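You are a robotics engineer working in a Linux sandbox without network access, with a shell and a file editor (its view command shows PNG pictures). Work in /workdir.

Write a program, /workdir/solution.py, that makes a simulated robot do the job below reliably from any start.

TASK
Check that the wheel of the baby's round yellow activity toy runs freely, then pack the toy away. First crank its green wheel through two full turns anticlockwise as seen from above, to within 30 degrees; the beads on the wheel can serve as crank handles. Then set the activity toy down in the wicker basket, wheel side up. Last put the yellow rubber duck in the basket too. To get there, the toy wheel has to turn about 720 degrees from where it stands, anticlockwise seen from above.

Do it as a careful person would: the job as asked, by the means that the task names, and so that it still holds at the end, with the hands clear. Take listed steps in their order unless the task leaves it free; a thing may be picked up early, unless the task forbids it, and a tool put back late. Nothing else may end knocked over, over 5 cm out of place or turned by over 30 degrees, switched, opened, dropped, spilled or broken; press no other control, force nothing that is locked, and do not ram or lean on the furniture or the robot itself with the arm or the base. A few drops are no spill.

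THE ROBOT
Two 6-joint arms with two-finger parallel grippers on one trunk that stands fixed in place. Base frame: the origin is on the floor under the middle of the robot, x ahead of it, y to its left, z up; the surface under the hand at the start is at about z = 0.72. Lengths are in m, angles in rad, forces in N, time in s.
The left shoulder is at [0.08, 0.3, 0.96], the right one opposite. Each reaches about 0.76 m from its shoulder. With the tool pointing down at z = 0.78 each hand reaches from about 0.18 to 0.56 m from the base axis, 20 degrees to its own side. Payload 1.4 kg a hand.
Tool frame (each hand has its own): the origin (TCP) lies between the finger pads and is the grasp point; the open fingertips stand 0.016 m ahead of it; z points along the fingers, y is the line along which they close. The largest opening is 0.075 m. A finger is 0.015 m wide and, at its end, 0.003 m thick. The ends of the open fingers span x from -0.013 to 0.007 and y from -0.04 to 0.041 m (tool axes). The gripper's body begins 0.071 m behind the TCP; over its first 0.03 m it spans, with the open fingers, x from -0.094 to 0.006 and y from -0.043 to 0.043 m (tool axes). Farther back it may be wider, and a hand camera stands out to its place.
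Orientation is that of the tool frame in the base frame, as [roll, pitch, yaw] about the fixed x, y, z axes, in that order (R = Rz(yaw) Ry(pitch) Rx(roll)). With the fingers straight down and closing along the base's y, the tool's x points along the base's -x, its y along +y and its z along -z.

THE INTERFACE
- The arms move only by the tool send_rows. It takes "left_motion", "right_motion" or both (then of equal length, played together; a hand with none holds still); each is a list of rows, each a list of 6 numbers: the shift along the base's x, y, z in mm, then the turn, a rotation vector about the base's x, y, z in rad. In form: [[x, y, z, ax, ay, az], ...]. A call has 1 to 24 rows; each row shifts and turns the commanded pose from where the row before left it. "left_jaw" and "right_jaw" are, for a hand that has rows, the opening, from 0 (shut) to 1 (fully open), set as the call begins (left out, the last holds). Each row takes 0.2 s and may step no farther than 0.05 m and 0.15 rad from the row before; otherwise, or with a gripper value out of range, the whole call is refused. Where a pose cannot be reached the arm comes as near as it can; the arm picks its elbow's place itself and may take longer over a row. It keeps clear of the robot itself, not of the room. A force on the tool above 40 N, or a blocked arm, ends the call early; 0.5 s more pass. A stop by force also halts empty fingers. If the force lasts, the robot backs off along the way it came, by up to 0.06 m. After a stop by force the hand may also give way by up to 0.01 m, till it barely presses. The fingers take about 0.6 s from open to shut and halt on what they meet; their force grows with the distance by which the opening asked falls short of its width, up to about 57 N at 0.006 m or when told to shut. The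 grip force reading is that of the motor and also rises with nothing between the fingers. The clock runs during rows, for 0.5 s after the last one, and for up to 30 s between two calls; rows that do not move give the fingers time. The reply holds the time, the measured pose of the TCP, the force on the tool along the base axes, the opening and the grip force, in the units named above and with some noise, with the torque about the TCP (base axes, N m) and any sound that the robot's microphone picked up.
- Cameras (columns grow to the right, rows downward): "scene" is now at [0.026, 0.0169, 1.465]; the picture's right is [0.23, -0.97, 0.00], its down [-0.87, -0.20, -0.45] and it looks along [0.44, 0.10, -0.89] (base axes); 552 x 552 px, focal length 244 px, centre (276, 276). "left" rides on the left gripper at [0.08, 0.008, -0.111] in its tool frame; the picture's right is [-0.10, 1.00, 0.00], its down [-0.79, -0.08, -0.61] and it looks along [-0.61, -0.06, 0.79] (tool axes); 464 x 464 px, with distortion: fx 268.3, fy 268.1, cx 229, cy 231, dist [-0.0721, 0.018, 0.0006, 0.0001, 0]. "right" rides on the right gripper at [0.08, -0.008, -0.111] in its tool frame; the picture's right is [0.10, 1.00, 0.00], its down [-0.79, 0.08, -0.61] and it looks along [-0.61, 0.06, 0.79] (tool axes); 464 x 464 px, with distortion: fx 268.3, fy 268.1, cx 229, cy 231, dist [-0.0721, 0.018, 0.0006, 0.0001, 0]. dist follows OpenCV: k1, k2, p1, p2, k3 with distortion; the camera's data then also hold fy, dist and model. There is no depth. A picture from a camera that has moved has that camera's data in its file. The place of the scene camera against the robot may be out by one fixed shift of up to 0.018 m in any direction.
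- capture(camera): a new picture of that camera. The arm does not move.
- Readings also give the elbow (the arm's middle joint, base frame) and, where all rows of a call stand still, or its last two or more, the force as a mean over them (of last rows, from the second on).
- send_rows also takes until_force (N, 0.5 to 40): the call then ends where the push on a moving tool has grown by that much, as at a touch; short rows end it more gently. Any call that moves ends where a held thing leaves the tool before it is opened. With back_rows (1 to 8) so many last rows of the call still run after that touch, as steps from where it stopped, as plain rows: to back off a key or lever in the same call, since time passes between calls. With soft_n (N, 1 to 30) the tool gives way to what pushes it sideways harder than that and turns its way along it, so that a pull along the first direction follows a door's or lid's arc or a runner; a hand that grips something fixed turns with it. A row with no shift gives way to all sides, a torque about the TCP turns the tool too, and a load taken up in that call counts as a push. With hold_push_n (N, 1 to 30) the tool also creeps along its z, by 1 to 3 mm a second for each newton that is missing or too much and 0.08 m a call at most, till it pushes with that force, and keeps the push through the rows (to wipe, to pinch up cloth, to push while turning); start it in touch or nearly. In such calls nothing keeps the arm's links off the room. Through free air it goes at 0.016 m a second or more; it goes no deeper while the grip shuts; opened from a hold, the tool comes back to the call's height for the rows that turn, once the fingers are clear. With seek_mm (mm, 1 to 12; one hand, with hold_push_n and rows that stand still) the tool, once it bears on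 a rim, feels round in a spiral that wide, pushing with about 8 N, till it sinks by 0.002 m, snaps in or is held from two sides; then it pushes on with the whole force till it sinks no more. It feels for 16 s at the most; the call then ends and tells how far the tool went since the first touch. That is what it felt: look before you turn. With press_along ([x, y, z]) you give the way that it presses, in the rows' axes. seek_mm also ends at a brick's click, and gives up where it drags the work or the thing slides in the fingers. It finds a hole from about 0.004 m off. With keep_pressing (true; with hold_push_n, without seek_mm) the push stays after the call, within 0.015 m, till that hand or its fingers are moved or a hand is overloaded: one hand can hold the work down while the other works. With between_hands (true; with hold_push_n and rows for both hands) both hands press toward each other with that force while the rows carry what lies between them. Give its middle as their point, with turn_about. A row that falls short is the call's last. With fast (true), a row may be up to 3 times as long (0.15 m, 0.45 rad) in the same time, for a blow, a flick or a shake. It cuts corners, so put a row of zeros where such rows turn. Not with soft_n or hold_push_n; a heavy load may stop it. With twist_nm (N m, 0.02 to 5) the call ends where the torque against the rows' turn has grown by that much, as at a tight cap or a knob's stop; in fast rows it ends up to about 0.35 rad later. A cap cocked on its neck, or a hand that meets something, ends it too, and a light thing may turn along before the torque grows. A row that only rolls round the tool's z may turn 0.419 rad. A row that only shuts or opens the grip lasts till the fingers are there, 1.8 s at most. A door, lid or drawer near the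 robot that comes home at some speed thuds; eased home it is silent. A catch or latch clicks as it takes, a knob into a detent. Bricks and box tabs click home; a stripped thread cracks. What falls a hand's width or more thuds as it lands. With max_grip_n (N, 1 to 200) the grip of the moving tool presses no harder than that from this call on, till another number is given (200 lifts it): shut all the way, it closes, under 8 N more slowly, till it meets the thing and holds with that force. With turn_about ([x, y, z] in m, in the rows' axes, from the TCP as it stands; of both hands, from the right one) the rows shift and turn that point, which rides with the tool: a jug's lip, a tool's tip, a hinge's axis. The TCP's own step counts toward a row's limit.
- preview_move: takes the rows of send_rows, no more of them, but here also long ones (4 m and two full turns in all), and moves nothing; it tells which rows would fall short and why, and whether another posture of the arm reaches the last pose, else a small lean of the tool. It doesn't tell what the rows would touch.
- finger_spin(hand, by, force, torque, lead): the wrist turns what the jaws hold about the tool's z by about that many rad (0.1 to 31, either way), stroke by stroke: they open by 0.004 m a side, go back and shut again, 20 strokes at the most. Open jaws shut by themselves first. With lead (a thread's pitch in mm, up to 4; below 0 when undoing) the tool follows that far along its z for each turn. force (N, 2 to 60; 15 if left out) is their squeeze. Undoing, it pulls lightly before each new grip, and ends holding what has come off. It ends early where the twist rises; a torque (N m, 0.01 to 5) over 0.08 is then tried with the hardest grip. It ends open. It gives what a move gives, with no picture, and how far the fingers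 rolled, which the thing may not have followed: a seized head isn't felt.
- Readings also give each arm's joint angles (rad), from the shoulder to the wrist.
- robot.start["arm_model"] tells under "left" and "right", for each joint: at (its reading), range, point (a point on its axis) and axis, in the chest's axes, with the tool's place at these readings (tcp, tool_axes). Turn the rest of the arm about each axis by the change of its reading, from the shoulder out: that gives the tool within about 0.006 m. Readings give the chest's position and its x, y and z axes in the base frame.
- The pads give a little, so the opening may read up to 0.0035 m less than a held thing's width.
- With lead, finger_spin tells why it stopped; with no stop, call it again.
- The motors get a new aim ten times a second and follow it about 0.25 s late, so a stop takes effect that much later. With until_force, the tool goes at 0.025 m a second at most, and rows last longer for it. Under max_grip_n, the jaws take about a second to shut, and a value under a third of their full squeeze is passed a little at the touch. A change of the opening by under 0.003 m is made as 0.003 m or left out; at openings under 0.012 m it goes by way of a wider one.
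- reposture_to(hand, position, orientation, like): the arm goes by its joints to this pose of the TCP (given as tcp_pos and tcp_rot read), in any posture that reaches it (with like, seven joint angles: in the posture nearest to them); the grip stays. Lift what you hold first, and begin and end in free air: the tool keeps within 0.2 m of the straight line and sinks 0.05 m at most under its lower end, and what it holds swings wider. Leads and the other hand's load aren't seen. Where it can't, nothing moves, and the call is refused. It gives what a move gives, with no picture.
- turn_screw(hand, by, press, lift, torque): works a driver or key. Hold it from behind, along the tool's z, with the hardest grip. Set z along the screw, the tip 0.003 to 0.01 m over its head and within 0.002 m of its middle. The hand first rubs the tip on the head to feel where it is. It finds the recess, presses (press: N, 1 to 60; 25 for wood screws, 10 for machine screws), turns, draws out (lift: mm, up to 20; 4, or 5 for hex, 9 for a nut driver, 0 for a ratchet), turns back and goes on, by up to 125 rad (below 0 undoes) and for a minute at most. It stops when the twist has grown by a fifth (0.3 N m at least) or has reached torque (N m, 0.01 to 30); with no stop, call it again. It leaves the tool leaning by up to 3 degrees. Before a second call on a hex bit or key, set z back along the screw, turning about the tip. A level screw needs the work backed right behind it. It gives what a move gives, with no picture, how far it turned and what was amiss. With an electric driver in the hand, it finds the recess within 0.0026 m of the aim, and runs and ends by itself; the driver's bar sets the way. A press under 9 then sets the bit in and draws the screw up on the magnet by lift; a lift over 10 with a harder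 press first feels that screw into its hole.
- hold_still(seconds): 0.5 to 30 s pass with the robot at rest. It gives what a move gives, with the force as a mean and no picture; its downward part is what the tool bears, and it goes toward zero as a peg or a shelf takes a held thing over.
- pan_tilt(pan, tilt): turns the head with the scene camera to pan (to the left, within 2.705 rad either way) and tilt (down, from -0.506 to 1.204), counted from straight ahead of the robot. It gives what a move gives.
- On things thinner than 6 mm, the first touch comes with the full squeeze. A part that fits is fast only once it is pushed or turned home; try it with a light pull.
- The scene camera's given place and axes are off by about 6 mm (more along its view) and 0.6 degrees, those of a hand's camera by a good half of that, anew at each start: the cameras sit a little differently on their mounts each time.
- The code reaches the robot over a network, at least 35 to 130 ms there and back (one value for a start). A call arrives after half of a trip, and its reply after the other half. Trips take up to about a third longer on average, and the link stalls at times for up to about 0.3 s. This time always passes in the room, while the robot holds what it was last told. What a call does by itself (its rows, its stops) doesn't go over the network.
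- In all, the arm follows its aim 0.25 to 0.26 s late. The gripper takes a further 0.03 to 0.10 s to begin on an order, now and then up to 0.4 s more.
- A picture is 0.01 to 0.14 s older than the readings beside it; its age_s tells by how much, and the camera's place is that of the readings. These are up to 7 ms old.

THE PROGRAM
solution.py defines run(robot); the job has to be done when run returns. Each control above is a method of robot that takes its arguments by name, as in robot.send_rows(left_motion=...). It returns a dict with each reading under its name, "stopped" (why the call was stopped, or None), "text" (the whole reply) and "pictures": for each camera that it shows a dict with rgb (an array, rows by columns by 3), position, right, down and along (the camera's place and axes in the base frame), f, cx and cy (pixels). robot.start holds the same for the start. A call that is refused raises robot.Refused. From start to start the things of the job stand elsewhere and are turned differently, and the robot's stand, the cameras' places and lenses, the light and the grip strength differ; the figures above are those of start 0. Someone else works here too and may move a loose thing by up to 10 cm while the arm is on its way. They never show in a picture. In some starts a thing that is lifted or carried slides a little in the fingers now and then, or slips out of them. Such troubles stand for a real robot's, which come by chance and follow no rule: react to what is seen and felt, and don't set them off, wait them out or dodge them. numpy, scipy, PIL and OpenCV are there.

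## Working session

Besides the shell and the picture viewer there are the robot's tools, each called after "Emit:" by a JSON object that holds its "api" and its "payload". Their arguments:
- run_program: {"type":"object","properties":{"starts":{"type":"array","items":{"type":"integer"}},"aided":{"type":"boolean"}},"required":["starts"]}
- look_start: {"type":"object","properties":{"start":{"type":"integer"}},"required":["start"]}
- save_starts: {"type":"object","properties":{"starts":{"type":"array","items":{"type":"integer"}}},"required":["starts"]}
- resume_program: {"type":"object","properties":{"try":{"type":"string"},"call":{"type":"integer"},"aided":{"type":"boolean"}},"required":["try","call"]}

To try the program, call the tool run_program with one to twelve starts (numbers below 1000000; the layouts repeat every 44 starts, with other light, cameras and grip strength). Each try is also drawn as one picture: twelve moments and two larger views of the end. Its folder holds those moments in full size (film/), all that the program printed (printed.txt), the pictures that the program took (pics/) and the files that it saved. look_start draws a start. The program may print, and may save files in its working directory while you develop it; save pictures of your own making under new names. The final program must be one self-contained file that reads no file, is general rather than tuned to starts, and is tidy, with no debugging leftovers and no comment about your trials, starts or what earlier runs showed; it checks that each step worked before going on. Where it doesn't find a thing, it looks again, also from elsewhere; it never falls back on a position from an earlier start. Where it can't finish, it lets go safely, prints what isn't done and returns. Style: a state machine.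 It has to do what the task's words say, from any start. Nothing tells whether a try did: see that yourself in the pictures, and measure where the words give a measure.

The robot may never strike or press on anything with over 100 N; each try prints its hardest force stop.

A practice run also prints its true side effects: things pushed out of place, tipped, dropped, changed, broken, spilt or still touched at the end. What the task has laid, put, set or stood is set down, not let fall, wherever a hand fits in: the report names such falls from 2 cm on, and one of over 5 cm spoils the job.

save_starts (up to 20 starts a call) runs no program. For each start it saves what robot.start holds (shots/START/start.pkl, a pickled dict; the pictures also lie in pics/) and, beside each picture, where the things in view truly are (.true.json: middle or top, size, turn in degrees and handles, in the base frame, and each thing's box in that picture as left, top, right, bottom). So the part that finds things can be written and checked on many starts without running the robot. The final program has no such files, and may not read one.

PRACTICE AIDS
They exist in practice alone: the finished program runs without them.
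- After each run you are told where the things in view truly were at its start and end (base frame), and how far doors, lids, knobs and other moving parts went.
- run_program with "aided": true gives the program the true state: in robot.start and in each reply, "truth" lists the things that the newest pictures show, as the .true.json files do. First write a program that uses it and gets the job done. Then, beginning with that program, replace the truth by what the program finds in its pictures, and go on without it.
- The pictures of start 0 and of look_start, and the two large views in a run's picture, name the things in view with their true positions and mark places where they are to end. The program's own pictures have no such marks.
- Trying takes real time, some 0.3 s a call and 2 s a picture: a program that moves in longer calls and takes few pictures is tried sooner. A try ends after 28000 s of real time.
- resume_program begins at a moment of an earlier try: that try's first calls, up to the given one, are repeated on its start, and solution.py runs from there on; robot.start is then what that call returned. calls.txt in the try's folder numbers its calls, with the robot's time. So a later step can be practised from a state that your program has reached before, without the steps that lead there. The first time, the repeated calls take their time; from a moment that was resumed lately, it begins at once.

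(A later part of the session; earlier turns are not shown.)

```bash
cd /workdir && ls && ls src dev && wc -l src/*.py && cat build.sh
```

```text
build.sh
dev
pics
runs
shots
solution.py
src
start0
view
dev:
M.pkl
ba.py
basketba.py
duckba.py
duckba2.py
e1.py
e2.py
e3.py
e4.py
ed.py
explib.py
keys.py
kin.py
load.py
montage.py
ranges.py
sheet.py
t_basket.py
t_crank.py
t_duck.py
t_duck2.py
t_duckall.py
t_dv.py
t_plan.py
t_toy.py
tips.py
tips2.py
tmp.pkl
toyfit0.py
trace.py
xlib.py

src:
00_head.py
10_geometry.py
20_view.py
30_toy.py
35_duck.py
40_basket.py
50_things.py
60_arm.py
70_plan.py
80_job.py
   69 src/00_head.py
   84 src/10_geometry.py
  150 src/20_view.py
  140 src/30_toy.py
  152 src/35_duck.py
   90 src/40_basket.py
  198 src/50_things.py
  186 src/60_arm.py
  171 src/70_plan.py
  373 src/80_job.py
 1613 total
#!/bin/bash
cd /workdir; cat src/*.py > solution.py; [ "$1" = dev ] && cat dev/trace.py >> solution.py; python3 -c "import ast;ast.parse(open('solution.py').read())"; wc -l solution.py
```

```bash
cd /workdir && cat src/00_head.py src/10_geometry.py src/20_view.py src/30_toy.py
```

```text
"""Crank the activity toy's wheel twice round, then pack the toy and the rubber duck into the basket."""
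from dataclasses import dataclass
from functools import cached_property
from itertools import chain

import cv2
import numpy as np
from scipy.ndimage import map_coordinates
from scipy.spatial.transform import Rotation

UP = np.array([0.0, 0.0, 1.0])
FINGERS_DOWN = np.diag([-1.0, 1.0, -1.0])
TABLE_Z = 0.72

WHEEL_GOAL = np.radians(720)
MAX_STEPS, MAX_SETBACKS = 300, 14

# The toy, in its own frame: the origin is on its underside, below the wheel's axle.
TOY_TOP = 0.033
TOY_RADIUS = 0.094
WHEEL_CENTRE = np.array([0.0, 0.0, 0.0378])
WHEEL_RADIUS = 0.028
BEAD_CIRCLE, BEAD_Z = 0.0171, 0.0456
KEYS = np.array([[-0.045, -0.036, 0.0339], [0.045, -0.036, 0.0339]])
KEY_RADIUS = 0.0105
LABEL = np.array([[-0.035, 0.037, 0.0335], [0.035, 0.037, 0.0335], [0.035, 0.067, 0.0335], [-0.035, 0.067, 0.0335]])

# The basket: the origin is on its underside, in the middle, and x runs along its length.
BASKET_HEIGHT, BASKET_FLOOR = 0.13, 0.008
RIM_HALF, RIM_CORNER, RIM_TUBE = np.array([0.18, 0.125]), 0.033, 0.008
FOOT_HALF, FOOT_CORNER = np.array([0.1575, 0.1025]), 0.02
FLOOR_HALF = np.array([0.151, 0.096])

# The duck as ellipsoids (centre, radii): head, beak, body, rump, wings. The origin is on its underside, x ahead.
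DUCK = np.array([[0.0161, 0, 0.0542, 0.0214, 0.0215, 0.021], [0.0371, 0, 0.0516, 0.0054, 0.0135, 0.0046],
                 [-0.0059, 0, 0.0208, 0.0358, 0.0345, 0.0246], [-0.0275, 0, 0.0248, 0.0167, 0.0281, 0.016],
                 [-0.0013, 0.0327, 0.0261, 0.014, 0.0035, 0.0091], [-0.0013, -0.0327, 0.0261, 0.014, 0.0035, 0.0091]])
DUCK_HEAD, DUCK_MIDDLE, DUCK_AREA = DUCK[0, :3], np.array([0.0, 0.0, 0.031]), 0.004

# A finger as its hand's camera sees it: tool x, y beyond the pad's face, tool z.
FINGER_OUTLINE = np.array([[-0.0308, 0, -0.019], [-0.0068, 0, 0.0142], [0.0055, 0, 0.0157],
                           [0.005, 0.0035, 0.0183], [0.007, 0.0058, -0.005], [0.008, 0.0095, -0.022]])

# The robot's build.
SHOULDER = np.array([0.02, 0.96])
UPPER_ARM, FOREARM, FOREARM_BEND, WRIST_LINK = 0.264, 0.2523, 0.2406, 0.074
ROLL_AXIS, WRIST = np.array([-0.044, 0.0, 0.0]), np.array([-0.044, 0.0, -0.1664])
PLATE_MIDDLE, PLATE_HALF = np.array([0.035, 0.0, 0.86]), np.array([0.125, 0.435, 0.015])
FULL_OPENING = 0.075

# The grips that are weighed up, and how far behind a grip the hand stops to look.
GRIP_YAWS, GRIP_TILTS = np.radians(np.arange(-180, 180, 10)), np.radians([0, 8, 16, 24, 32, 40, 48, 56])
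HOVER = 0.065

# While it cranks, the hand aims this much too low, so that the toy's body stays put on the table.
CRANK_PRESS = 0.003


class Setback(Exception):
    """A step did not work out."""


@dataclass
class Sighting:
    pose: "Pose"
    quality: float
    dial: float = 0.0


# ---------------------------------------------------------------- geometry

def turn(vector):
    """Rotation matrices of rotation vectors of any shape."""
    vector = np.array(vector, float)
    return Rotation.from_rotvec(vector.reshape(-1, 3)).as_matrix().reshape(vector.shape + (3,))


def yawed(angle):
    return turn(np.multiply.outer(angle, UP))


def rotvec(matrix):
    return Rotation.from_matrix(matrix).as_rotvec()


def righting(direction):
    """The shortest turn, as a rotation vector, that makes this direction point up."""
    return unit(np.cross(direction, UP)) * np.arccos(np.clip(direction[2], -1, 1))


def wrap(angle):
    return (angle + np.pi) % (2 * np.pi) - np.pi


def unit(vectors):
    return vectors / (np.linalg.norm(vectors, axis=-1, keepdims=True) + 1e-12)


def circle(count):
    angles = (np.arange(count) + 0.5) * 2 * np.pi / count
    return np.stack([np.cos(angles), np.sin(angles)], -1)


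def tool_axes(yaw, tilt):
    """Fingers down, leaning by `tilt` toward the bearing `yaw`, with the jaws level."""
    return yawed(yaw) @ turn(np.multiply.outer(tilt, [0.0, -1.0, 0.0])) @ FINGERS_DOWN


class Pose:
    """A rigid placement: position p and axes R."""

    def __init__(self, p, R=np.eye(3)):
        self.p, self.R = np.array(p, float), np.array(R, float)

    def __mul__(self, other):
        return Pose(self.apply(other.p), self.R @ other.R)

    def apply(self, points):
        return np.asarray(points) @ self.R.T + self.p

    def local(self, points):
        return (np.asarray(points) - self.p) @ self.R

    def inverse(self):
        return Pose(-self.p @ self.R, self.R.T)

    def shifted(self, shift):
        return Pose(self.p + shift, self.R)

    def turned(self, vector, about):
        R = turn(vector)
        return Pose(about + R @ (self.p - about), R @ self.R)

    def backed(self, distance):
        return Pose(self.p - distance * self.R[:, 2], self.R)

    def toward(self, other, share):
        R = turn(share * rotvec(other.R @ self.R.T)) @ self.R
        return Pose(self.p + share * (other.p - self.p), R)

    def apart(self, other):
        """The distance and the angle to another pose."""
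        return np.linalg.norm(other.p - self.p), np.linalg.norm(rotvec(other.R @ self.R.T))

    @property
    def yaw(self):
        return np.arctan2(self.R[1, 0] - self.R[0, 1], self.R[0, 0] + self.R[1, 1])

    @property
    def lean(self):
        return np.arccos(np.clip(self.R[2, 2], -1, 1))


# ---------------------------------------------------------------- pictures

class View:
    """One picture with its camera; `mount_shift` corrects the camera's place along its own axes."""

    def __init__(self, picture, mount_shift=np.zeros(3)):
        self.rgb = np.asarray(picture["rgb"], np.float32)
        axes = np.array([picture["right"], picture["down"], picture["along"]], float).T
        self.given = Pose(picture["position"], turn(rotvec(axes)))
        self.pose = self.given * Pose(mount_shift)
        self.focal = np.array([picture["f"], picture.get("fy", picture["f"])])
        self.centre = np.array([picture["cx"], picture["cy"]])
        self.radial = np.asarray(picture.get("dist", [0.0, 0.0]), float)[:2]

    def _stretch(self, xy):
        square = np.minimum((xy * xy).sum(-1, keepdims=True), 2.5)
        return 1 + self.radial[0] * square + self.radial[1] * square ** 2

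    def project(self, points):
        seen = self.pose.local(points)
        xy = seen[..., :2] / np.maximum(seen[..., 2:], 1e-3)
        return xy * self._stretch(xy) * self.focal + self.centre

    def rays(self, pixels):
        xy = bent = (np.asarray(pixels, float) - self.centre) / self.focal
        for _ in range(5):
            xy = bent / self._stretch(xy)
        return unit(np.concatenate([xy, np.ones_like(xy[..., :1])], -1)) @ self.pose.R.T

    def on_level(self, pixels, z):
        """Where the rays through these pixels meet the level plane at height z."""
        rays = self.rays(pixels)
        return self.pose.p + rays * (z - self.pose.p[2]) / np.minimum(rays[..., 2:], -1e-3)

    def holds(self, pixels, border=1):
        return ((pixels >= border) & (pixels <= np.array(self.rgb.shape[1::-1]) - 1 - border)).all(-1)

    @cached_property
    def balanced(self):
        """The picture with the colour cast of the pale surfaces taken out."""
        rgb = cv2.GaussianBlur(self.rgb, (0, 0), 0.6)
        high, low = rgb.max(-1), rgb.min(-1)
        pale = (high > 110) & (high < 250) & (low > 0.72 * high)
        if pale.sum() < 0.04 * pale.size:
            return rgb
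        cast = np.median(rgb[pale] / rgb[pale].mean(-1, keepdims=True), 0)
        return (rgb / cast).astype(np.float32)

    @cached_property
    def colours(self):
        """Masks of the colours that the things of the job have."""
        hue, sat, val = cv2.split(cv2.cvtColor(self.balanced / 255, cv2.COLOR_RGB2HSV))
        shaded_yellow = (hue > 40) & (hue < 60) & (sat > 0.55) & (hue + 40 * sat > 68) & (val > 0.2)
        masks = {
            "yellow": (hue > 40) & (hue < 72) & (sat > 0.35) & ((sat + val > 1.3) | shaded_yellow),
            "glare": (hue > 48) & (hue < 72) & (sat > 0.2) & (val > 0.9),
            "green": (hue > 95) & (hue < 162) & (sat > 0.3) & (val > 0.15),
            "red": ((hue < 16) | (hue > 335)) & (sat > 0.45) & (val > 0.25),
            "beak": ((hue < 26) | (hue > 345)) & (sat > 0.62) & (sat + val > 1.05),
            "blue": (hue > 195) & (hue < 255) & (sat > 0.4) & (val > 0.18),
            "pale": (sat < 0.33) & (val > 0.42),
            "vivid": ((hue < 10) | (hue > 85)) & (sat > 0.35) & (val > 0.15),
            "dark": (sat < 0.3) & (val < 0.36),
            "wicker": (hue > 15) & (hue < 50) & (sat > 0.25) & (sat + val < 1.5) & (val > 0.1) & ~shaded_yellow,
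        }
        return {name: mask.astype(np.float32) for name, mask in masks.items()}


def sample(image, pixels):
    """Bilinear values of an image at pixel positions of any shape; 0 outside."""
    where = [pixels[..., 1], pixels[..., 0]]
    if image.ndim == 2:
        return map_coordinates(image, where, order=1)
    return np.stack([map_coordinates(image[..., k], where, order=1) for k in range(3)], -1)


def blobs(mask, least):
    """Pixel lists (column, row) of the connected patches of a mask, the largest first."""
    _, labels, stats, _ = cv2.connectedComponentsWithStats((mask > 0).astype(np.uint8))
    order = [k for k in np.argsort(-stats[:, cv2.CC_STAT_AREA]) if k and stats[k, cv2.CC_STAT_AREA] >= least]
    return [np.argwhere(labels == k)[:, ::-1].astype(np.float32) for k in order[:25]]


def outward(pixels, ahead):
    """Unit normals of an outline that runs from `pixels` to `ahead`."""
    step = ahead - pixels
    return unit(np.stack([-step[..., 1], step[..., 0]], -1))


def find_edges(view, image, pixels, normals, reach, least):
    """The steepest fall of `image` along each normal within `reach` pixels, and whether it is a clear one."""
    steps = np.arange(-reach - 1.5, reach + 1.51, 0.25)
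    line = pixels[:, None] + normals[:, None] * steps[:, None]
    values = sample(image, line)
    fall = (values[:, :-12] - values[:, 12:]) * (view.holds(line[:, :-12]) & view.holds(line[:, 12:]))
    steps = steps[6:-6]
    peak, at = fall.max(1), steps[fall.argmax(1)]
    weight = np.clip(fall - 0.6 * peak[:, None], 0, None) * (abs(steps - at[:, None]) < 2)
    offset = weight @ steps / (weight.sum(1) + 1e-9)
    return pixels + normals * offset[:, None], (peak > least) & (abs(at) < reach)


def fit_edges(project, edges, normals, spread, tolerance, start=None):
    """Parameters that put project(parameters) on the edges; robust, and held near 0 by their `spread`."""
    spread = np.asarray(spread, float)
    x = np.zeros(len(spread)) if start is None else start / spread

    def misses(scaled):
        return ((project(scaled * spread) - edges) * normals).sum(-1)

    for _ in range(2):
        miss = misses(x)
        slope = np.stack([(misses(x + 1e-3 * e) - miss) / 1e-3 for e in np.eye(len(x))], 1)
        step = np.zeros(len(x))
        for width in (4 * tolerance, 2 * tolerance, tolerance, tolerance):
            weight = 1 / (1 + ((miss + slope @ step) / width) ** 2) ** 2 / tolerance ** 2
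            normal = slope.T @ (slope * weight[:, None]) + np.eye(len(x))
            step = -np.linalg.solve(normal, slope.T @ (weight * miss) + x)
        x = x + step
    return x * spread, misses(x), np.sqrt(np.diag(np.linalg.inv(normal))) * spread


def camera_shift(view, tool_in_camera, gap):
    """How far a hand camera sits from its given place, judged by the outline of the fingers; None if unclear."""
    points, ahead = [], []
    for (a, b), count in zip(zip(FINGER_OUTLINE, FINGER_OUTLINE[1:]), (10, 4, 2, 7, 6)):
        row = a + np.outer((np.arange(count) + 0.5) / count, b - a) + [0, gap / 2, 0]
        points += [row, row * [1, -1, 1]]
        ahead += [row - 1e-3 * (b - a), (row + 1e-3 * (b - a)) * [1, -1, 1]]
    tool = view.pose * tool_in_camera
    points, ahead = tool.apply(np.concatenate(points)), tool.apply(np.concatenate(ahead))

    def project(shift):
        return view.project(points - shift @ view.pose.R.T)

    normals = outward(view.project(points), view.project(ahead))
    light = cv2.GaussianBlur(view.rgb[..., :2].mean(-1), (0, 0), 0.7)
    grid = np.stack(np.meshgrid(np.arange(-9, 10), np.arange(-9, 10), np.arange(-9, 10) * 1.8), -1)
    grid = grid.reshape(-1, 1, 3) * 1e-3
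    pixels, shade = project(grid), np.log(light + 20)
    contrast = np.clip(sample(shade, pixels + 2 * normals) - sample(shade, pixels - 2 * normals), -0.5, 0.5)
    shift = grid[contrast.mean(1).argmax(), 0]
    for reach in (3, 2):
        edges, clear = find_edges(view, -light, project(shift), normals, reach, 20)
        if clear.mean() < 0.7:
            return None
        shift, miss, _ = fit_edges(lambda s: project(s)[clear], edges[clear], normals[clear], [0.02] * 3, 0.7, shift)
    return shift if (abs(miss) < 0.8).sum() > 0.7 * len(points) else None


# ---------------------------------------------------------------- seeing the toy

def slab_outline(eye, centre, radius, half_height, squareness, flatness, count):
    """The outline, seen from `eye`, of a rounded slab (a superellipsoid)."""
    ring = circle(count)
    ring /= (abs(ring) ** squareness).sum(1, keepdims=True) ** (1 / squareness)
    side = np.stack([np.cos(np.linspace(-1.5, 1.5, 161)), np.sin(np.linspace(-1.5, 1.5, 161))], 1)
    side /= (abs(side) ** flatness).sum(1, keepdims=True) ** (1 / flatness)
    sight = (eye - centre) / [radius, radius, half_height]
    across = np.sign(ring) * abs(ring) ** (squareness - 1) @ sight[:2]
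    facing = np.outer(across, side[:, 0] ** (flatness - 1))
    facing += sight[2] * np.sign(side[:, 1]) * abs(side[:, 1]) ** (flatness - 1)
    rim = side[np.argmax(facing > 1, 1)]
    return centre + np.c_[ring * rim[:, :1] * radius, rim[:, 1] * half_height]


def ball_outline(eye, centre, radius, count):
    sight = unit(eye - centre)
    first = unit(np.cross([0.0, 1.0, 0.0], sight))
    return centre + radius * circle(count) @ [first, np.cross(sight, first)]


def bead_centres(dial):
    """The red, the blue and the white bead in the toy's frame, for wheel angles of any shape."""
    angles = np.add.outer(dial, np.arange(3) * 2 * np.pi / 3)
    return np.stack([BEAD_CIRCLE * np.cos(angles), BEAD_CIRCLE * np.sin(angles), np.full_like(angles, BEAD_Z)], -1)


def toy_outlines(eye, dial):
    """Outlines of the toy's parts: (name, points, points a little further on, colour mix that falls outward)."""
    loops = [("body", slab_outline(eye, np.array([0, 0.002, 0.0165]), 0.0863, 0.0165, 2.48, 3.8, 90), (0.5, 0.5, -1)),
             ("wheel", slab_outline(eye, WHEEL_CENTRE, 0.0283, 0.0054, 2, 3, 48), (-1, 1, 0))]
    loops += [("key", slab_outline(eye, key, KEY_RADIUS, 0.004, 2, 3, 20), (1, -1, 0)) for key in KEYS]
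    loops += [("bead", ball_outline(eye, bead, 0.0057, 12), mix)
              for bead, mix in zip(bead_centres(dial), ((1, -1, 0), (0, -1, 1), (0.5, 0, 0.5)))]
    parts = [(name, loop, loop + 0.01 * (np.roll(loop, -1, 0) - np.roll(loop, 1, 0)), mix) for name, loop, mix in loops]
    for a, b in zip(LABEL, np.roll(LABEL, -1, 0)):
        row = a + np.outer(np.linspace(0.1, 0.9, 12), b - a)
        parts.append(("label", row, row + 0.01 * (b - a), (0, 0, 1)))
    return parts


def match_toy(view, centre, axes):
    """The best turn of the toy and of its wheel about a wheel centre: (score, pose, dial)."""
    colours, angles = view.colours, np.radians(np.arange(0, 360, 4))
    spot = np.c_[np.r_[[[0, 0]], circle(6)], np.zeros(7)]
    turns = axes @ yawed(angles)

    def share(colour, points):
        placed = centre + np.einsum("aij,pj->api", turns, points - WHEEL_CENTRE)
        return sample(colours[colour], view.project(placed)).mean(1)

    keys = np.concatenate([key + 0.006 * spot for key in KEYS])
    label = LABEL.mean(0) + (LABEL - LABEL.mean(0)) * 0.8
    label = np.r_[label, (label + np.roll(label, 1, 0)) / 2]
    score = share("red", keys) + 0.3 * (share("pale", label) - share("yellow", label))
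    best = np.argmax(score + 0.3 * (np.roll(score, 1) + np.roll(score, -1)))
    pose = Pose(centre - turns[best] @ WHEEL_CENTRE, turns[best])
    pixels = view.project(pose.apply(bead_centres(angles)[:, :, None] + 0.003 * spot))
    beads = sum(weight * sample(colours[colour], pixels[:, k]).mean(1)
                for k, (colour, weight) in enumerate((("red", 1), ("blue", 1), ("pale", 0.4))))
    beads = beads + np.roll(beads, 1) + np.roll(beads, -1)
    return score[best] + beads.max() / 7, pose, angles[beads.argmax()]


def refine_toy(view, pose, dial):
    """Fit the toy's outlines to the picture; a Sighting, or None if they do not agree with it."""
    size = view.focal[0] / np.linalg.norm(pose.p - view.pose.p) / 1000
    brightest = view.rgb.max(-1)
    for reach in (max(3, 7 * size), max(2.5, 4 * size), 3, 2):
        names, points, edges, normals, clear = [], [], [], [], []
        for name, part, ahead, mix in toy_outlines(pose.local(view.pose.p), dial):
            pixels = view.project(pose.apply(part))
            normal = outward(pixels, view.project(pose.apply(ahead)))
            edge, found = find_edges(view, view.rgb @ np.float32(mix), pixels, normal,
                                     reach if name in ("body", "wheel", "key") else min(reach, 3 * size + 1), 22)
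            outside = sample(brightest, edge + 2.5 * normal)
            found &= outside > (0.3 if name == "bead" else 0.45) * sample(brightest, edge - 2.5 * normal)
            names += [name] * len(part)
            points.append(part), edges.append(edge), normals.append(normal), clear.append(found)
        names, points, edges, normals, clear = [np.array(names)] + [np.concatenate(a) for a in (points, edges, normals, clear)]
        if clear.sum() < 40:
            return None
        points, on_wheel = points[clear], (names == "bead")[clear, None]

        def moved(x):
            return pose * Pose(x[:3], turn(x[3:6]))

        def project(x):
            return view.project(moved(x).apply(np.where(on_wheel, points @ yawed(x[6]).T, points)))

        x, miss, _ = fit_edges(project, edges[clear], normals[clear], [0.02] * 3 + [0.1, 0.1, 0.3, 0.3], reach / 4)
        pose, dial = moved(x), dial + x[6]
    fitting = np.zeros(len(names), bool)
    fitting[clear] = abs(miss) < 1.0
    shares = {name: fitting[names == name].mean() for name in ("body", "wheel", "key", "bead", "label")}
    if shares["wheel"] < 0.4 or shares["bead"] < 0.3 or shares["key"] + shares["label"] < 0.5:
        return None
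    return Sighting(pose, np.mean(list(shares.values())), wrap(dial))


def see_toy(view, underside, expected=None):
    """The toy in a hand camera's picture, its underside being near that height; `expected` is a pose and wheel angle."""
    best = refine_toy(view, *expected) if expected else None
    wheels = cv2.morphologyEx(view.colours["green"], cv2.MORPH_CLOSE, np.ones((5, 5), np.uint8))
    for blob in blobs(wheels, 150)[:6]:
        hull = cv2.convexHull(blob)[:, 0]
        middle = (hull.min(0) + hull.max(0)) / 2
        around = middle + (hull - middle) * 1.25
        if sample(view.colours["yellow"], around).mean() < 0.25:
            continue
        rays = view.rays(hull)
        distance = 2 * WHEEL_RADIUS / np.linalg.norm(rays[:, None] - rays, axis=-1).max()
        centres = [view.on_level(middle, underside + WHEEL_CENTRE[2]), view.pose.p + distance * view.rays(middle)]
        leans = [np.eye(3)] + [turn([*way, 0]) for way in np.r_[0.35 * circle(6), 0.7 * circle(10)]]
        level = [match_toy(view, centre, leans[0]) for centre in centres]
        for guesses in (level, (match_toy(view, centres[1], lean) for lean in leans[1:])):
            ranked = sorted(guesses, key=lambda guess: -guess[0])[:3]
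            for _, pose, dial in ranked:
                fit = refine_toy(view, pose, dial)
                if fit and fit.quality > (best.quality if best else 0):
                    best = fit
                if best and best.quality > 0.65:
                    return best
    return best


def spot_toy(view, underside):
    """The toy's rough pose from afar: a green wheel in the middle of a yellow disc."""
    wheels = cv2.morphologyEx(view.colours["green"], cv2.MORPH_CLOSE, np.ones((5, 5), np.uint8))
    ring, best = np.c_[circle(24), np.zeros(24)], None
    for blob in blobs(wheels, 30):
        centre = view.on_level((blob.min(0) + blob.max(0)) / 2, underside + WHEEL_CENTRE[2])
        wheel, body, beyond = (sample(view.colours[colour], view.project(centre + radius * ring)).mean()
                               for colour, radius in (("green", 0.015), ("yellow", 0.042), ("yellow", 0.13)))
        if wheel > 0.2 and body - beyond > (best.quality if best else 0.3):
            best = Sighting(match_toy(view, centre, np.eye(3))[1], body - beyond)
    return best
```

```bash
cd /workdir && cat src/35_duck.py src/40_basket.py
```

```text
# ---------------------------------------------------------------- seeing the duck

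def duck_parts_hit(eye, rays):
    """For rays from `eye` in the duck's frame: which of its ellipsoids each one meets."""
    sight, ways = (eye[..., None, :] - DUCK[:, :3]) / DUCK[:, 3:], unit(rays[..., None, :] / DUCK[:, 3:])
    return (sight * sight).sum(-1) - (sight * ways).sum(-1) ** 2 < 1


def duck_outline(eye):
    """The duck's outline seen from `eye`: points, and points a little further on."""
    loops = []
    for centre, radii in zip(DUCK[:, :3], DUCK[:, 3:]):
        sight = (eye - centre) / radii
        nearness = 1 / (sight @ sight)
        loops.append(centre + radii * (sight * nearness + ball_outline(sight, 0.0, np.sqrt(1 - nearness), 36)))
    loops = np.array(loops)
    free = ~(duck_parts_hit(eye, loops - eye) & ~np.eye(len(DUCK), dtype=bool)[:, None]).any(-1)
    loops[..., 2] = np.maximum(loops[..., 2], 0)
    return loops[free], (loops + 0.01 * (np.roll(loops, -1, 1) - np.roll(loops, 1, 1)))[free]


def duck_depth(axes):
    """How far the duck reaches below its middle when it is turned like this."""
    up = axes[2]
    depth = (np.linalg.norm(DUCK[:, 3:] * up, axis=1) - (DUCK[:, :3] - DUCK_MIDDLE) @ up).max()
    return DUCK_MIDDLE[2] if up[2] > 0.98 else depth


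def duck_colours(view):
    return np.max([view.colours[colour] for colour in ("yellow", "glare", "beak")], 0)


def duck_places(view, floor, covered):
    """Where the duck's middle may be, judged by the bearing and the size of the patches that have its colours."""
    places = []
    for blob in blobs(cv2.morphologyEx(duck_colours(view) * (1 - covered), cv2.MORPH_OPEN, np.ones((3, 3))), 60):
        ray, on_floor = view.rays(blob.mean(0)), view.on_level(blob.mean(0), floor + DUCK_MIDDLE[2])
        solid_angle = len(blob) * (ray @ view.pose.R[:, 2]) ** 3 / view.focal.prod()
        by_size = view.pose.p + ray * np.sqrt(DUCK_AREA / solid_angle)
        if 0.2 < solid_angle * np.sum((on_floor - view.pose.p) ** 2) / DUCK_AREA < 3:
            places.append(on_floor)
        if ray[2] > -0.5 and abs(by_size[2] - on_floor[2]) < 0.025:
            places.append(by_size)
    return [place for place in places if np.hypot(*place[:2]) < 1.0]


def match_duck(view, middle, turns, unknown):
    """Poses of the duck near `middle` that explain the picture's colours, the best first: (score, pose)."""
    eye, cell = view.pose.p, 0.004
    sight = unit(middle - eye)
    first = unit(np.cross(view.pose.R[:, 1], sight))
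    plane = np.array([first, np.cross(sight, first)]) * cell

    def grid(half):
        return middle + np.stack(np.meshgrid(*[np.arange(-half, half + 1)] * 2), -1) @ plane

    pixels = view.project(grid(24))
    beak = sample(view.colours["beak"], pixels)
    known = view.holds(pixels) * (1 - sample(unknown, pixels))
    evidence = np.float32((2 * sample(duck_colours(view), pixels) - 1) * known)
    rays, matches = grid(15) - eye, []
    for axes in turns:
        hit = duck_parts_hit((eye - middle) @ axes + DUCK_MIDDLE, rays @ axes)
        body = np.float32(hit.any(-1))
        score = cv2.matchTemplate(evidence, 2 * body - cv2.dilate(body, np.ones((5, 5))), cv2.TM_CCORR)
        score += 2 * cv2.matchTemplate(np.float32(beak * known), np.float32(hit[..., 1]), cv2.TM_CCORR)
        row, column = np.unravel_index(score.argmax(), score.shape)
        place = middle + np.array([column - 9, row - 9]) @ plane
        matches.append((score.max() / (2 * body.sum()), Pose(place - axes @ DUCK_MIDDLE, axes)))
    return sorted(matches, key=lambda match: -match[0])


def refine_duck(view, guess, unknown, lean):
    """Fit the duck's outline to the picture; `lean` is how far its upright may be off the guess."""
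    glow = view.balanced @ np.float32([0.4, 0.6, -1]) / (view.balanced @ np.float32([0.4, 0.6, 1]) + 30)
    brightest = view.rgb.max(-1)
    middle = guess.apply(DUCK_MIDDLE)
    size = view.focal[0] / np.linalg.norm(middle - view.pose.p) / 1000
    height_doubt = 0.004 + 0.025 * np.linalg.norm((middle - view.pose.p)[:2])
    x = np.zeros(6)

    def moved(x):
        return guess.turned(x[3:], middle).shifted(x[:3])

    for reach in (max(3, 6 * size), max(2.5, 4 * size), 3, 2):
        pose = moved(x)
        points, ahead = duck_outline(pose.local(view.pose.p))
        pixels = view.project(pose.apply(points))
        normals = outward(pixels, view.project(pose.apply(ahead)))
        edges, clear = find_edges(view, glow, pixels, normals, reach, 0.1)
        clear &= sample(brightest, edges + 2.5 * normals) > 0.25 * sample(brightest, edges - 2.5 * normals)
        if clear.sum() < 20:
            return None
        x, miss, _ = fit_edges(lambda x: view.project(moved(x).apply(points[clear])), edges[clear], normals[clear],
                               [0.02, 0.02, height_doubt, lean, lean, 0.3], max(reach / 4, 0.8), x)
    fitting = np.zeros(len(points), bool)
    fitting[clear] = abs(miss) < max(0.8, 0.8 * size)
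    open_view = view.holds(pixels) & (sample(unknown, pixels + 2.5 * normals) < 0.5) | fitting
    return Sighting(moved(x), fitting.sum() / max(open_view.sum(), 0.6 * len(points)))


def toy_cover(view, toy):
    """The part of the picture that the toy fills, if its pose is known."""
    covered = np.zeros(view.rgb.shape[:2], np.float32)
    if toy is not None and view.pose.local(toy.p)[2] > 0.08:
        outline = slab_outline(toy.local(view.pose.p), np.array([0, 0.002, 0.0165]), 0.091, 0.02, 2.48, 3.8, 40)
        cv2.fillPoly(covered, [np.int32(view.project(toy.apply(outline)))], 1.0)
    return covered


def see_duck(view, floor, covered, expected=None):
    """The duck outside the covered part of a picture: where expected, else standing or else lying at that height."""
    unknown = np.maximum(covered, view.colours["dark"])
    near = expected and refine_duck(view, expected, unknown, 0.3 if expected.lean > 0.2 else 0.03)
    if near and near.quality > 0.7:
        return near
    upright = yawed(np.radians(np.arange(0, 360, 15)))
    tipped = turn(np.c_[np.r_[0.8 * circle(6), 1.5 * circle(10), 2.2 * circle(6), [[np.pi, 0]]], np.zeros(23)])
    best, needed = (near, near.quality + 0.05) if near and near.quality > 0.5 else (None, 0.5)
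    places = duck_places(view, floor, covered)[:5]
    for turns, lean in ((upright, 0.03), ((upright[::2, None] @ tipped).reshape(-1, 3, 3), 0.3)):
        for place in places:
            for score, pose in match_duck(view, place, turns, unknown)[:8]:
                fit = refine_duck(view, pose, unknown, lean) if score > 0.3 else None
                if fit and fit.quality > needed:
                    best, needed = fit, fit.quality
        needed = max(needed + 0.2, 0.7)
        if needed > 0.95:
            break
    return best


def see_held_duck(view, covered, expected):
    """The duck between the fingers, where it may have slid or swung a little; or None."""
    unknown = np.maximum(covered, view.colours["dark"])
    swings = [expected.turned(angle * view.pose.R[:, 0], expected.apply(DUCK_HEAD)) for angle in (0, -0.25, 0.25)]
    best, needed = None, 0.55
    for fit in (refine_duck(view, pose, unknown, 0.15) for pose in swings):
        if fit and fit.quality > needed:
            best, needed = fit, fit.quality + 0.08
    return best


def spot_duck(view, floor, covered):
    """The duck's rough pose from afar, where its distance shows only in its resting on the floor."""
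    seen = see_duck(view, floor, covered)
    if seen:
        middle = seen.pose.apply(DUCK_MIDDLE)
        seen.pose = seen.pose.shifted(view.on_level(view.project(middle), floor + duck_depth(seen.pose.R)) - middle)
    return seen


# ---------------------------------------------------------------- seeing the basket

def rounded_box(half, corner, spacing):
    """Points, anticlockwise, round a level rectangle with rounded corners."""
    ways, points = np.array([[1, 0], [0, 1], [-1, 0], [0, -1], [1, 0], [0, 1]]), []
    for k in range(4):
        first, last = (ways[k] + ways[k + 1]) * (half - corner), (ways[k + 2] + ways[k + 1]) * (half - corner)
        points += list(first + corner * circle(12)[3 * k:3 * k + 3])
        points += list(np.linspace(first, last, int(2 * half[k % 2] / spacing)) + corner * ways[k + 1])
    return np.c_[points, np.zeros(len(points))]


def basket_outline(eye):
    """The basket's outline seen from `eye`: points, and points a little further on."""
    rim = rounded_box(RIM_HALF - RIM_TUBE, RIM_CORNER - RIM_TUBE, 0.012) + (BASKET_HEIGHT - RIM_TUBE) * UP
    foot = rounded_box(FOOT_HALF, FOOT_CORNER, 0.012)
    along = [unit(np.roll(loop, -1, 0) - np.roll(loop, 1, 0)) for loop in (rim, foot)]
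    points = np.r_[rim + RIM_TUBE * unit(np.cross(along[0], eye - rim)), foot]
    flat = ((points - eye)[:, :2] / (eye - points)[:, 2:]).astype(np.float32)
    hull = cv2.convexHull(flat)
    outer = np.array([cv2.pointPolygonTest(hull, point.tolist(), True) < 0.002 for point in flat])
    return points[outer], (points + 1e-3 * np.concatenate(along))[outer]


def match_basket(view, centre, reach, yaws):
    """The basket's best place on the table within `reach` of a centre: (score, pose)."""
    steps = np.linspace(-reach, reach, 13)
    shifts = np.stack(np.meshgrid(steps, steps, [0.0]), -1).reshape(-1, 1, 3)
    evidence = view.colours["wicker"] - view.colours["pale"]
    best = (-np.inf, None)
    for yaw in yaws:
        pose = Pose([centre[0], centre[1], TABLE_Z], yawed(yaw))
        outline = basket_outline(pose.local(view.pose.p))[0][::2]
        out = unit(outline * [1, 1, 0])
        inside, outside = (sum(sample(evidence, view.project(pose.apply(outline + side * step * out) + shifts)).mean(1)
                               for step in (0.012, 0.03)) for side in (-1, 1))
        score = (inside - outside) / 4
        if score.max() > best[0]:
            best = score.max(), pose.shifted(shifts[score.argmax(), 0])
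    return best


def refine_basket(view, guess, spread):
    """Fit the basket's outline to the picture; `spread` is how far the camera may be off, in m and rad."""
    red, _, blue = cv2.split(view.balanced)
    size = view.focal[0] / np.linalg.norm(guess.p + BASKET_HEIGHT * UP - view.pose.p) / 1000
    weave = cv2.getStructuringElement(cv2.MORPH_ELLIPSE, (2 * int(1 + 3 * size) + 1,) * 2)
    warmth = cv2.morphologyEx((red - blue) / (red + blue + 30), cv2.MORPH_CLOSE, weave)
    x = np.zeros(6)

    def moved(x):
        return (guess * Pose([x[0], x[1], 0], yawed(x[2]))).shifted(x[3] * UP).turned([x[4], x[5], 0], view.pose.p)

    for reach in (max(5, 24 * size), max(4, 14 * size), max(3, 6 * size), 3):
        pose = moved(x)
        points, ahead = basket_outline(pose.local(view.pose.p))
        pixels = view.project(pose.apply(points))
        normals = outward(pixels, view.project(pose.apply(ahead)))
        edges, clear = find_edges(view, warmth, pixels, normals, reach, 0.08)
        clear &= sample(view.colours["pale"], edges + 3 * normals) > 0.5
        clear &= sample(view.colours["wicker"], edges - 2 * normals) > 0.3
        if clear.sum() < 20:
            return None
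        x, miss, doubt = fit_edges(lambda x: view.project(moved(x).apply(points[clear])), edges[clear], normals[clear],
                                   [0.03, 0.03, 0.2, spread[0], spread[1], spread[1]], max(reach / 4, 0.8), x)
    return Sighting(moved(x), (abs(miss) < 1.5).sum() / len(points))


def see_basket(view):
    """The basket anywhere in a picture, or None."""
    wicker = cv2.morphologyEx(view.colours["wicker"], cv2.MORPH_OPEN, np.ones((3, 3), np.uint8))
    centres = [view.on_level(blob.mean(0), TABLE_Z + 0.09) for blob in blobs(wicker, 1200)[:4]]
    guesses = [match_basket(view, centre, 0.09, np.radians(np.arange(0, 180, 10)))
               for centre in centres if np.hypot(*centre[:2]) < 1.0]
    score, pose = max(guesses, key=lambda guess: guess[0], default=(0, None))
    return refine_basket(view, pose, (0.015, 0.01)) if score > 0.4 else None


def see_basket_near(view, rough):
    """The basket near a rough pose, in the picture of a hand that may be some degrees askew; or None."""
    guess = match_basket(view, rough.p, 0.04, rough.yaw + np.array([-0.06, 0.0, 0.06]))[1]
    askew = [guess.turned([*way, 0], view.pose.p) for way in np.r_[[[0, 0]], 0.06 * circle(6)]]
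    middle = guess.apply(BASKET_HEIGHT * UP)
    guesses = [pose.shifted(view.on_level(view.project(middle), pose.apply(BASKET_HEIGHT * UP)[2])
                            - pose.apply(BASKET_HEIGHT * UP)) for pose in askew]
    fits = filter(None, (refine_basket(view, pose, (0.01, 0.06)) for pose in guesses))
    best = max(fits, key=lambda fit: fit.quality, default=None)
    return best if best and best.quality > 0.3 else None
```

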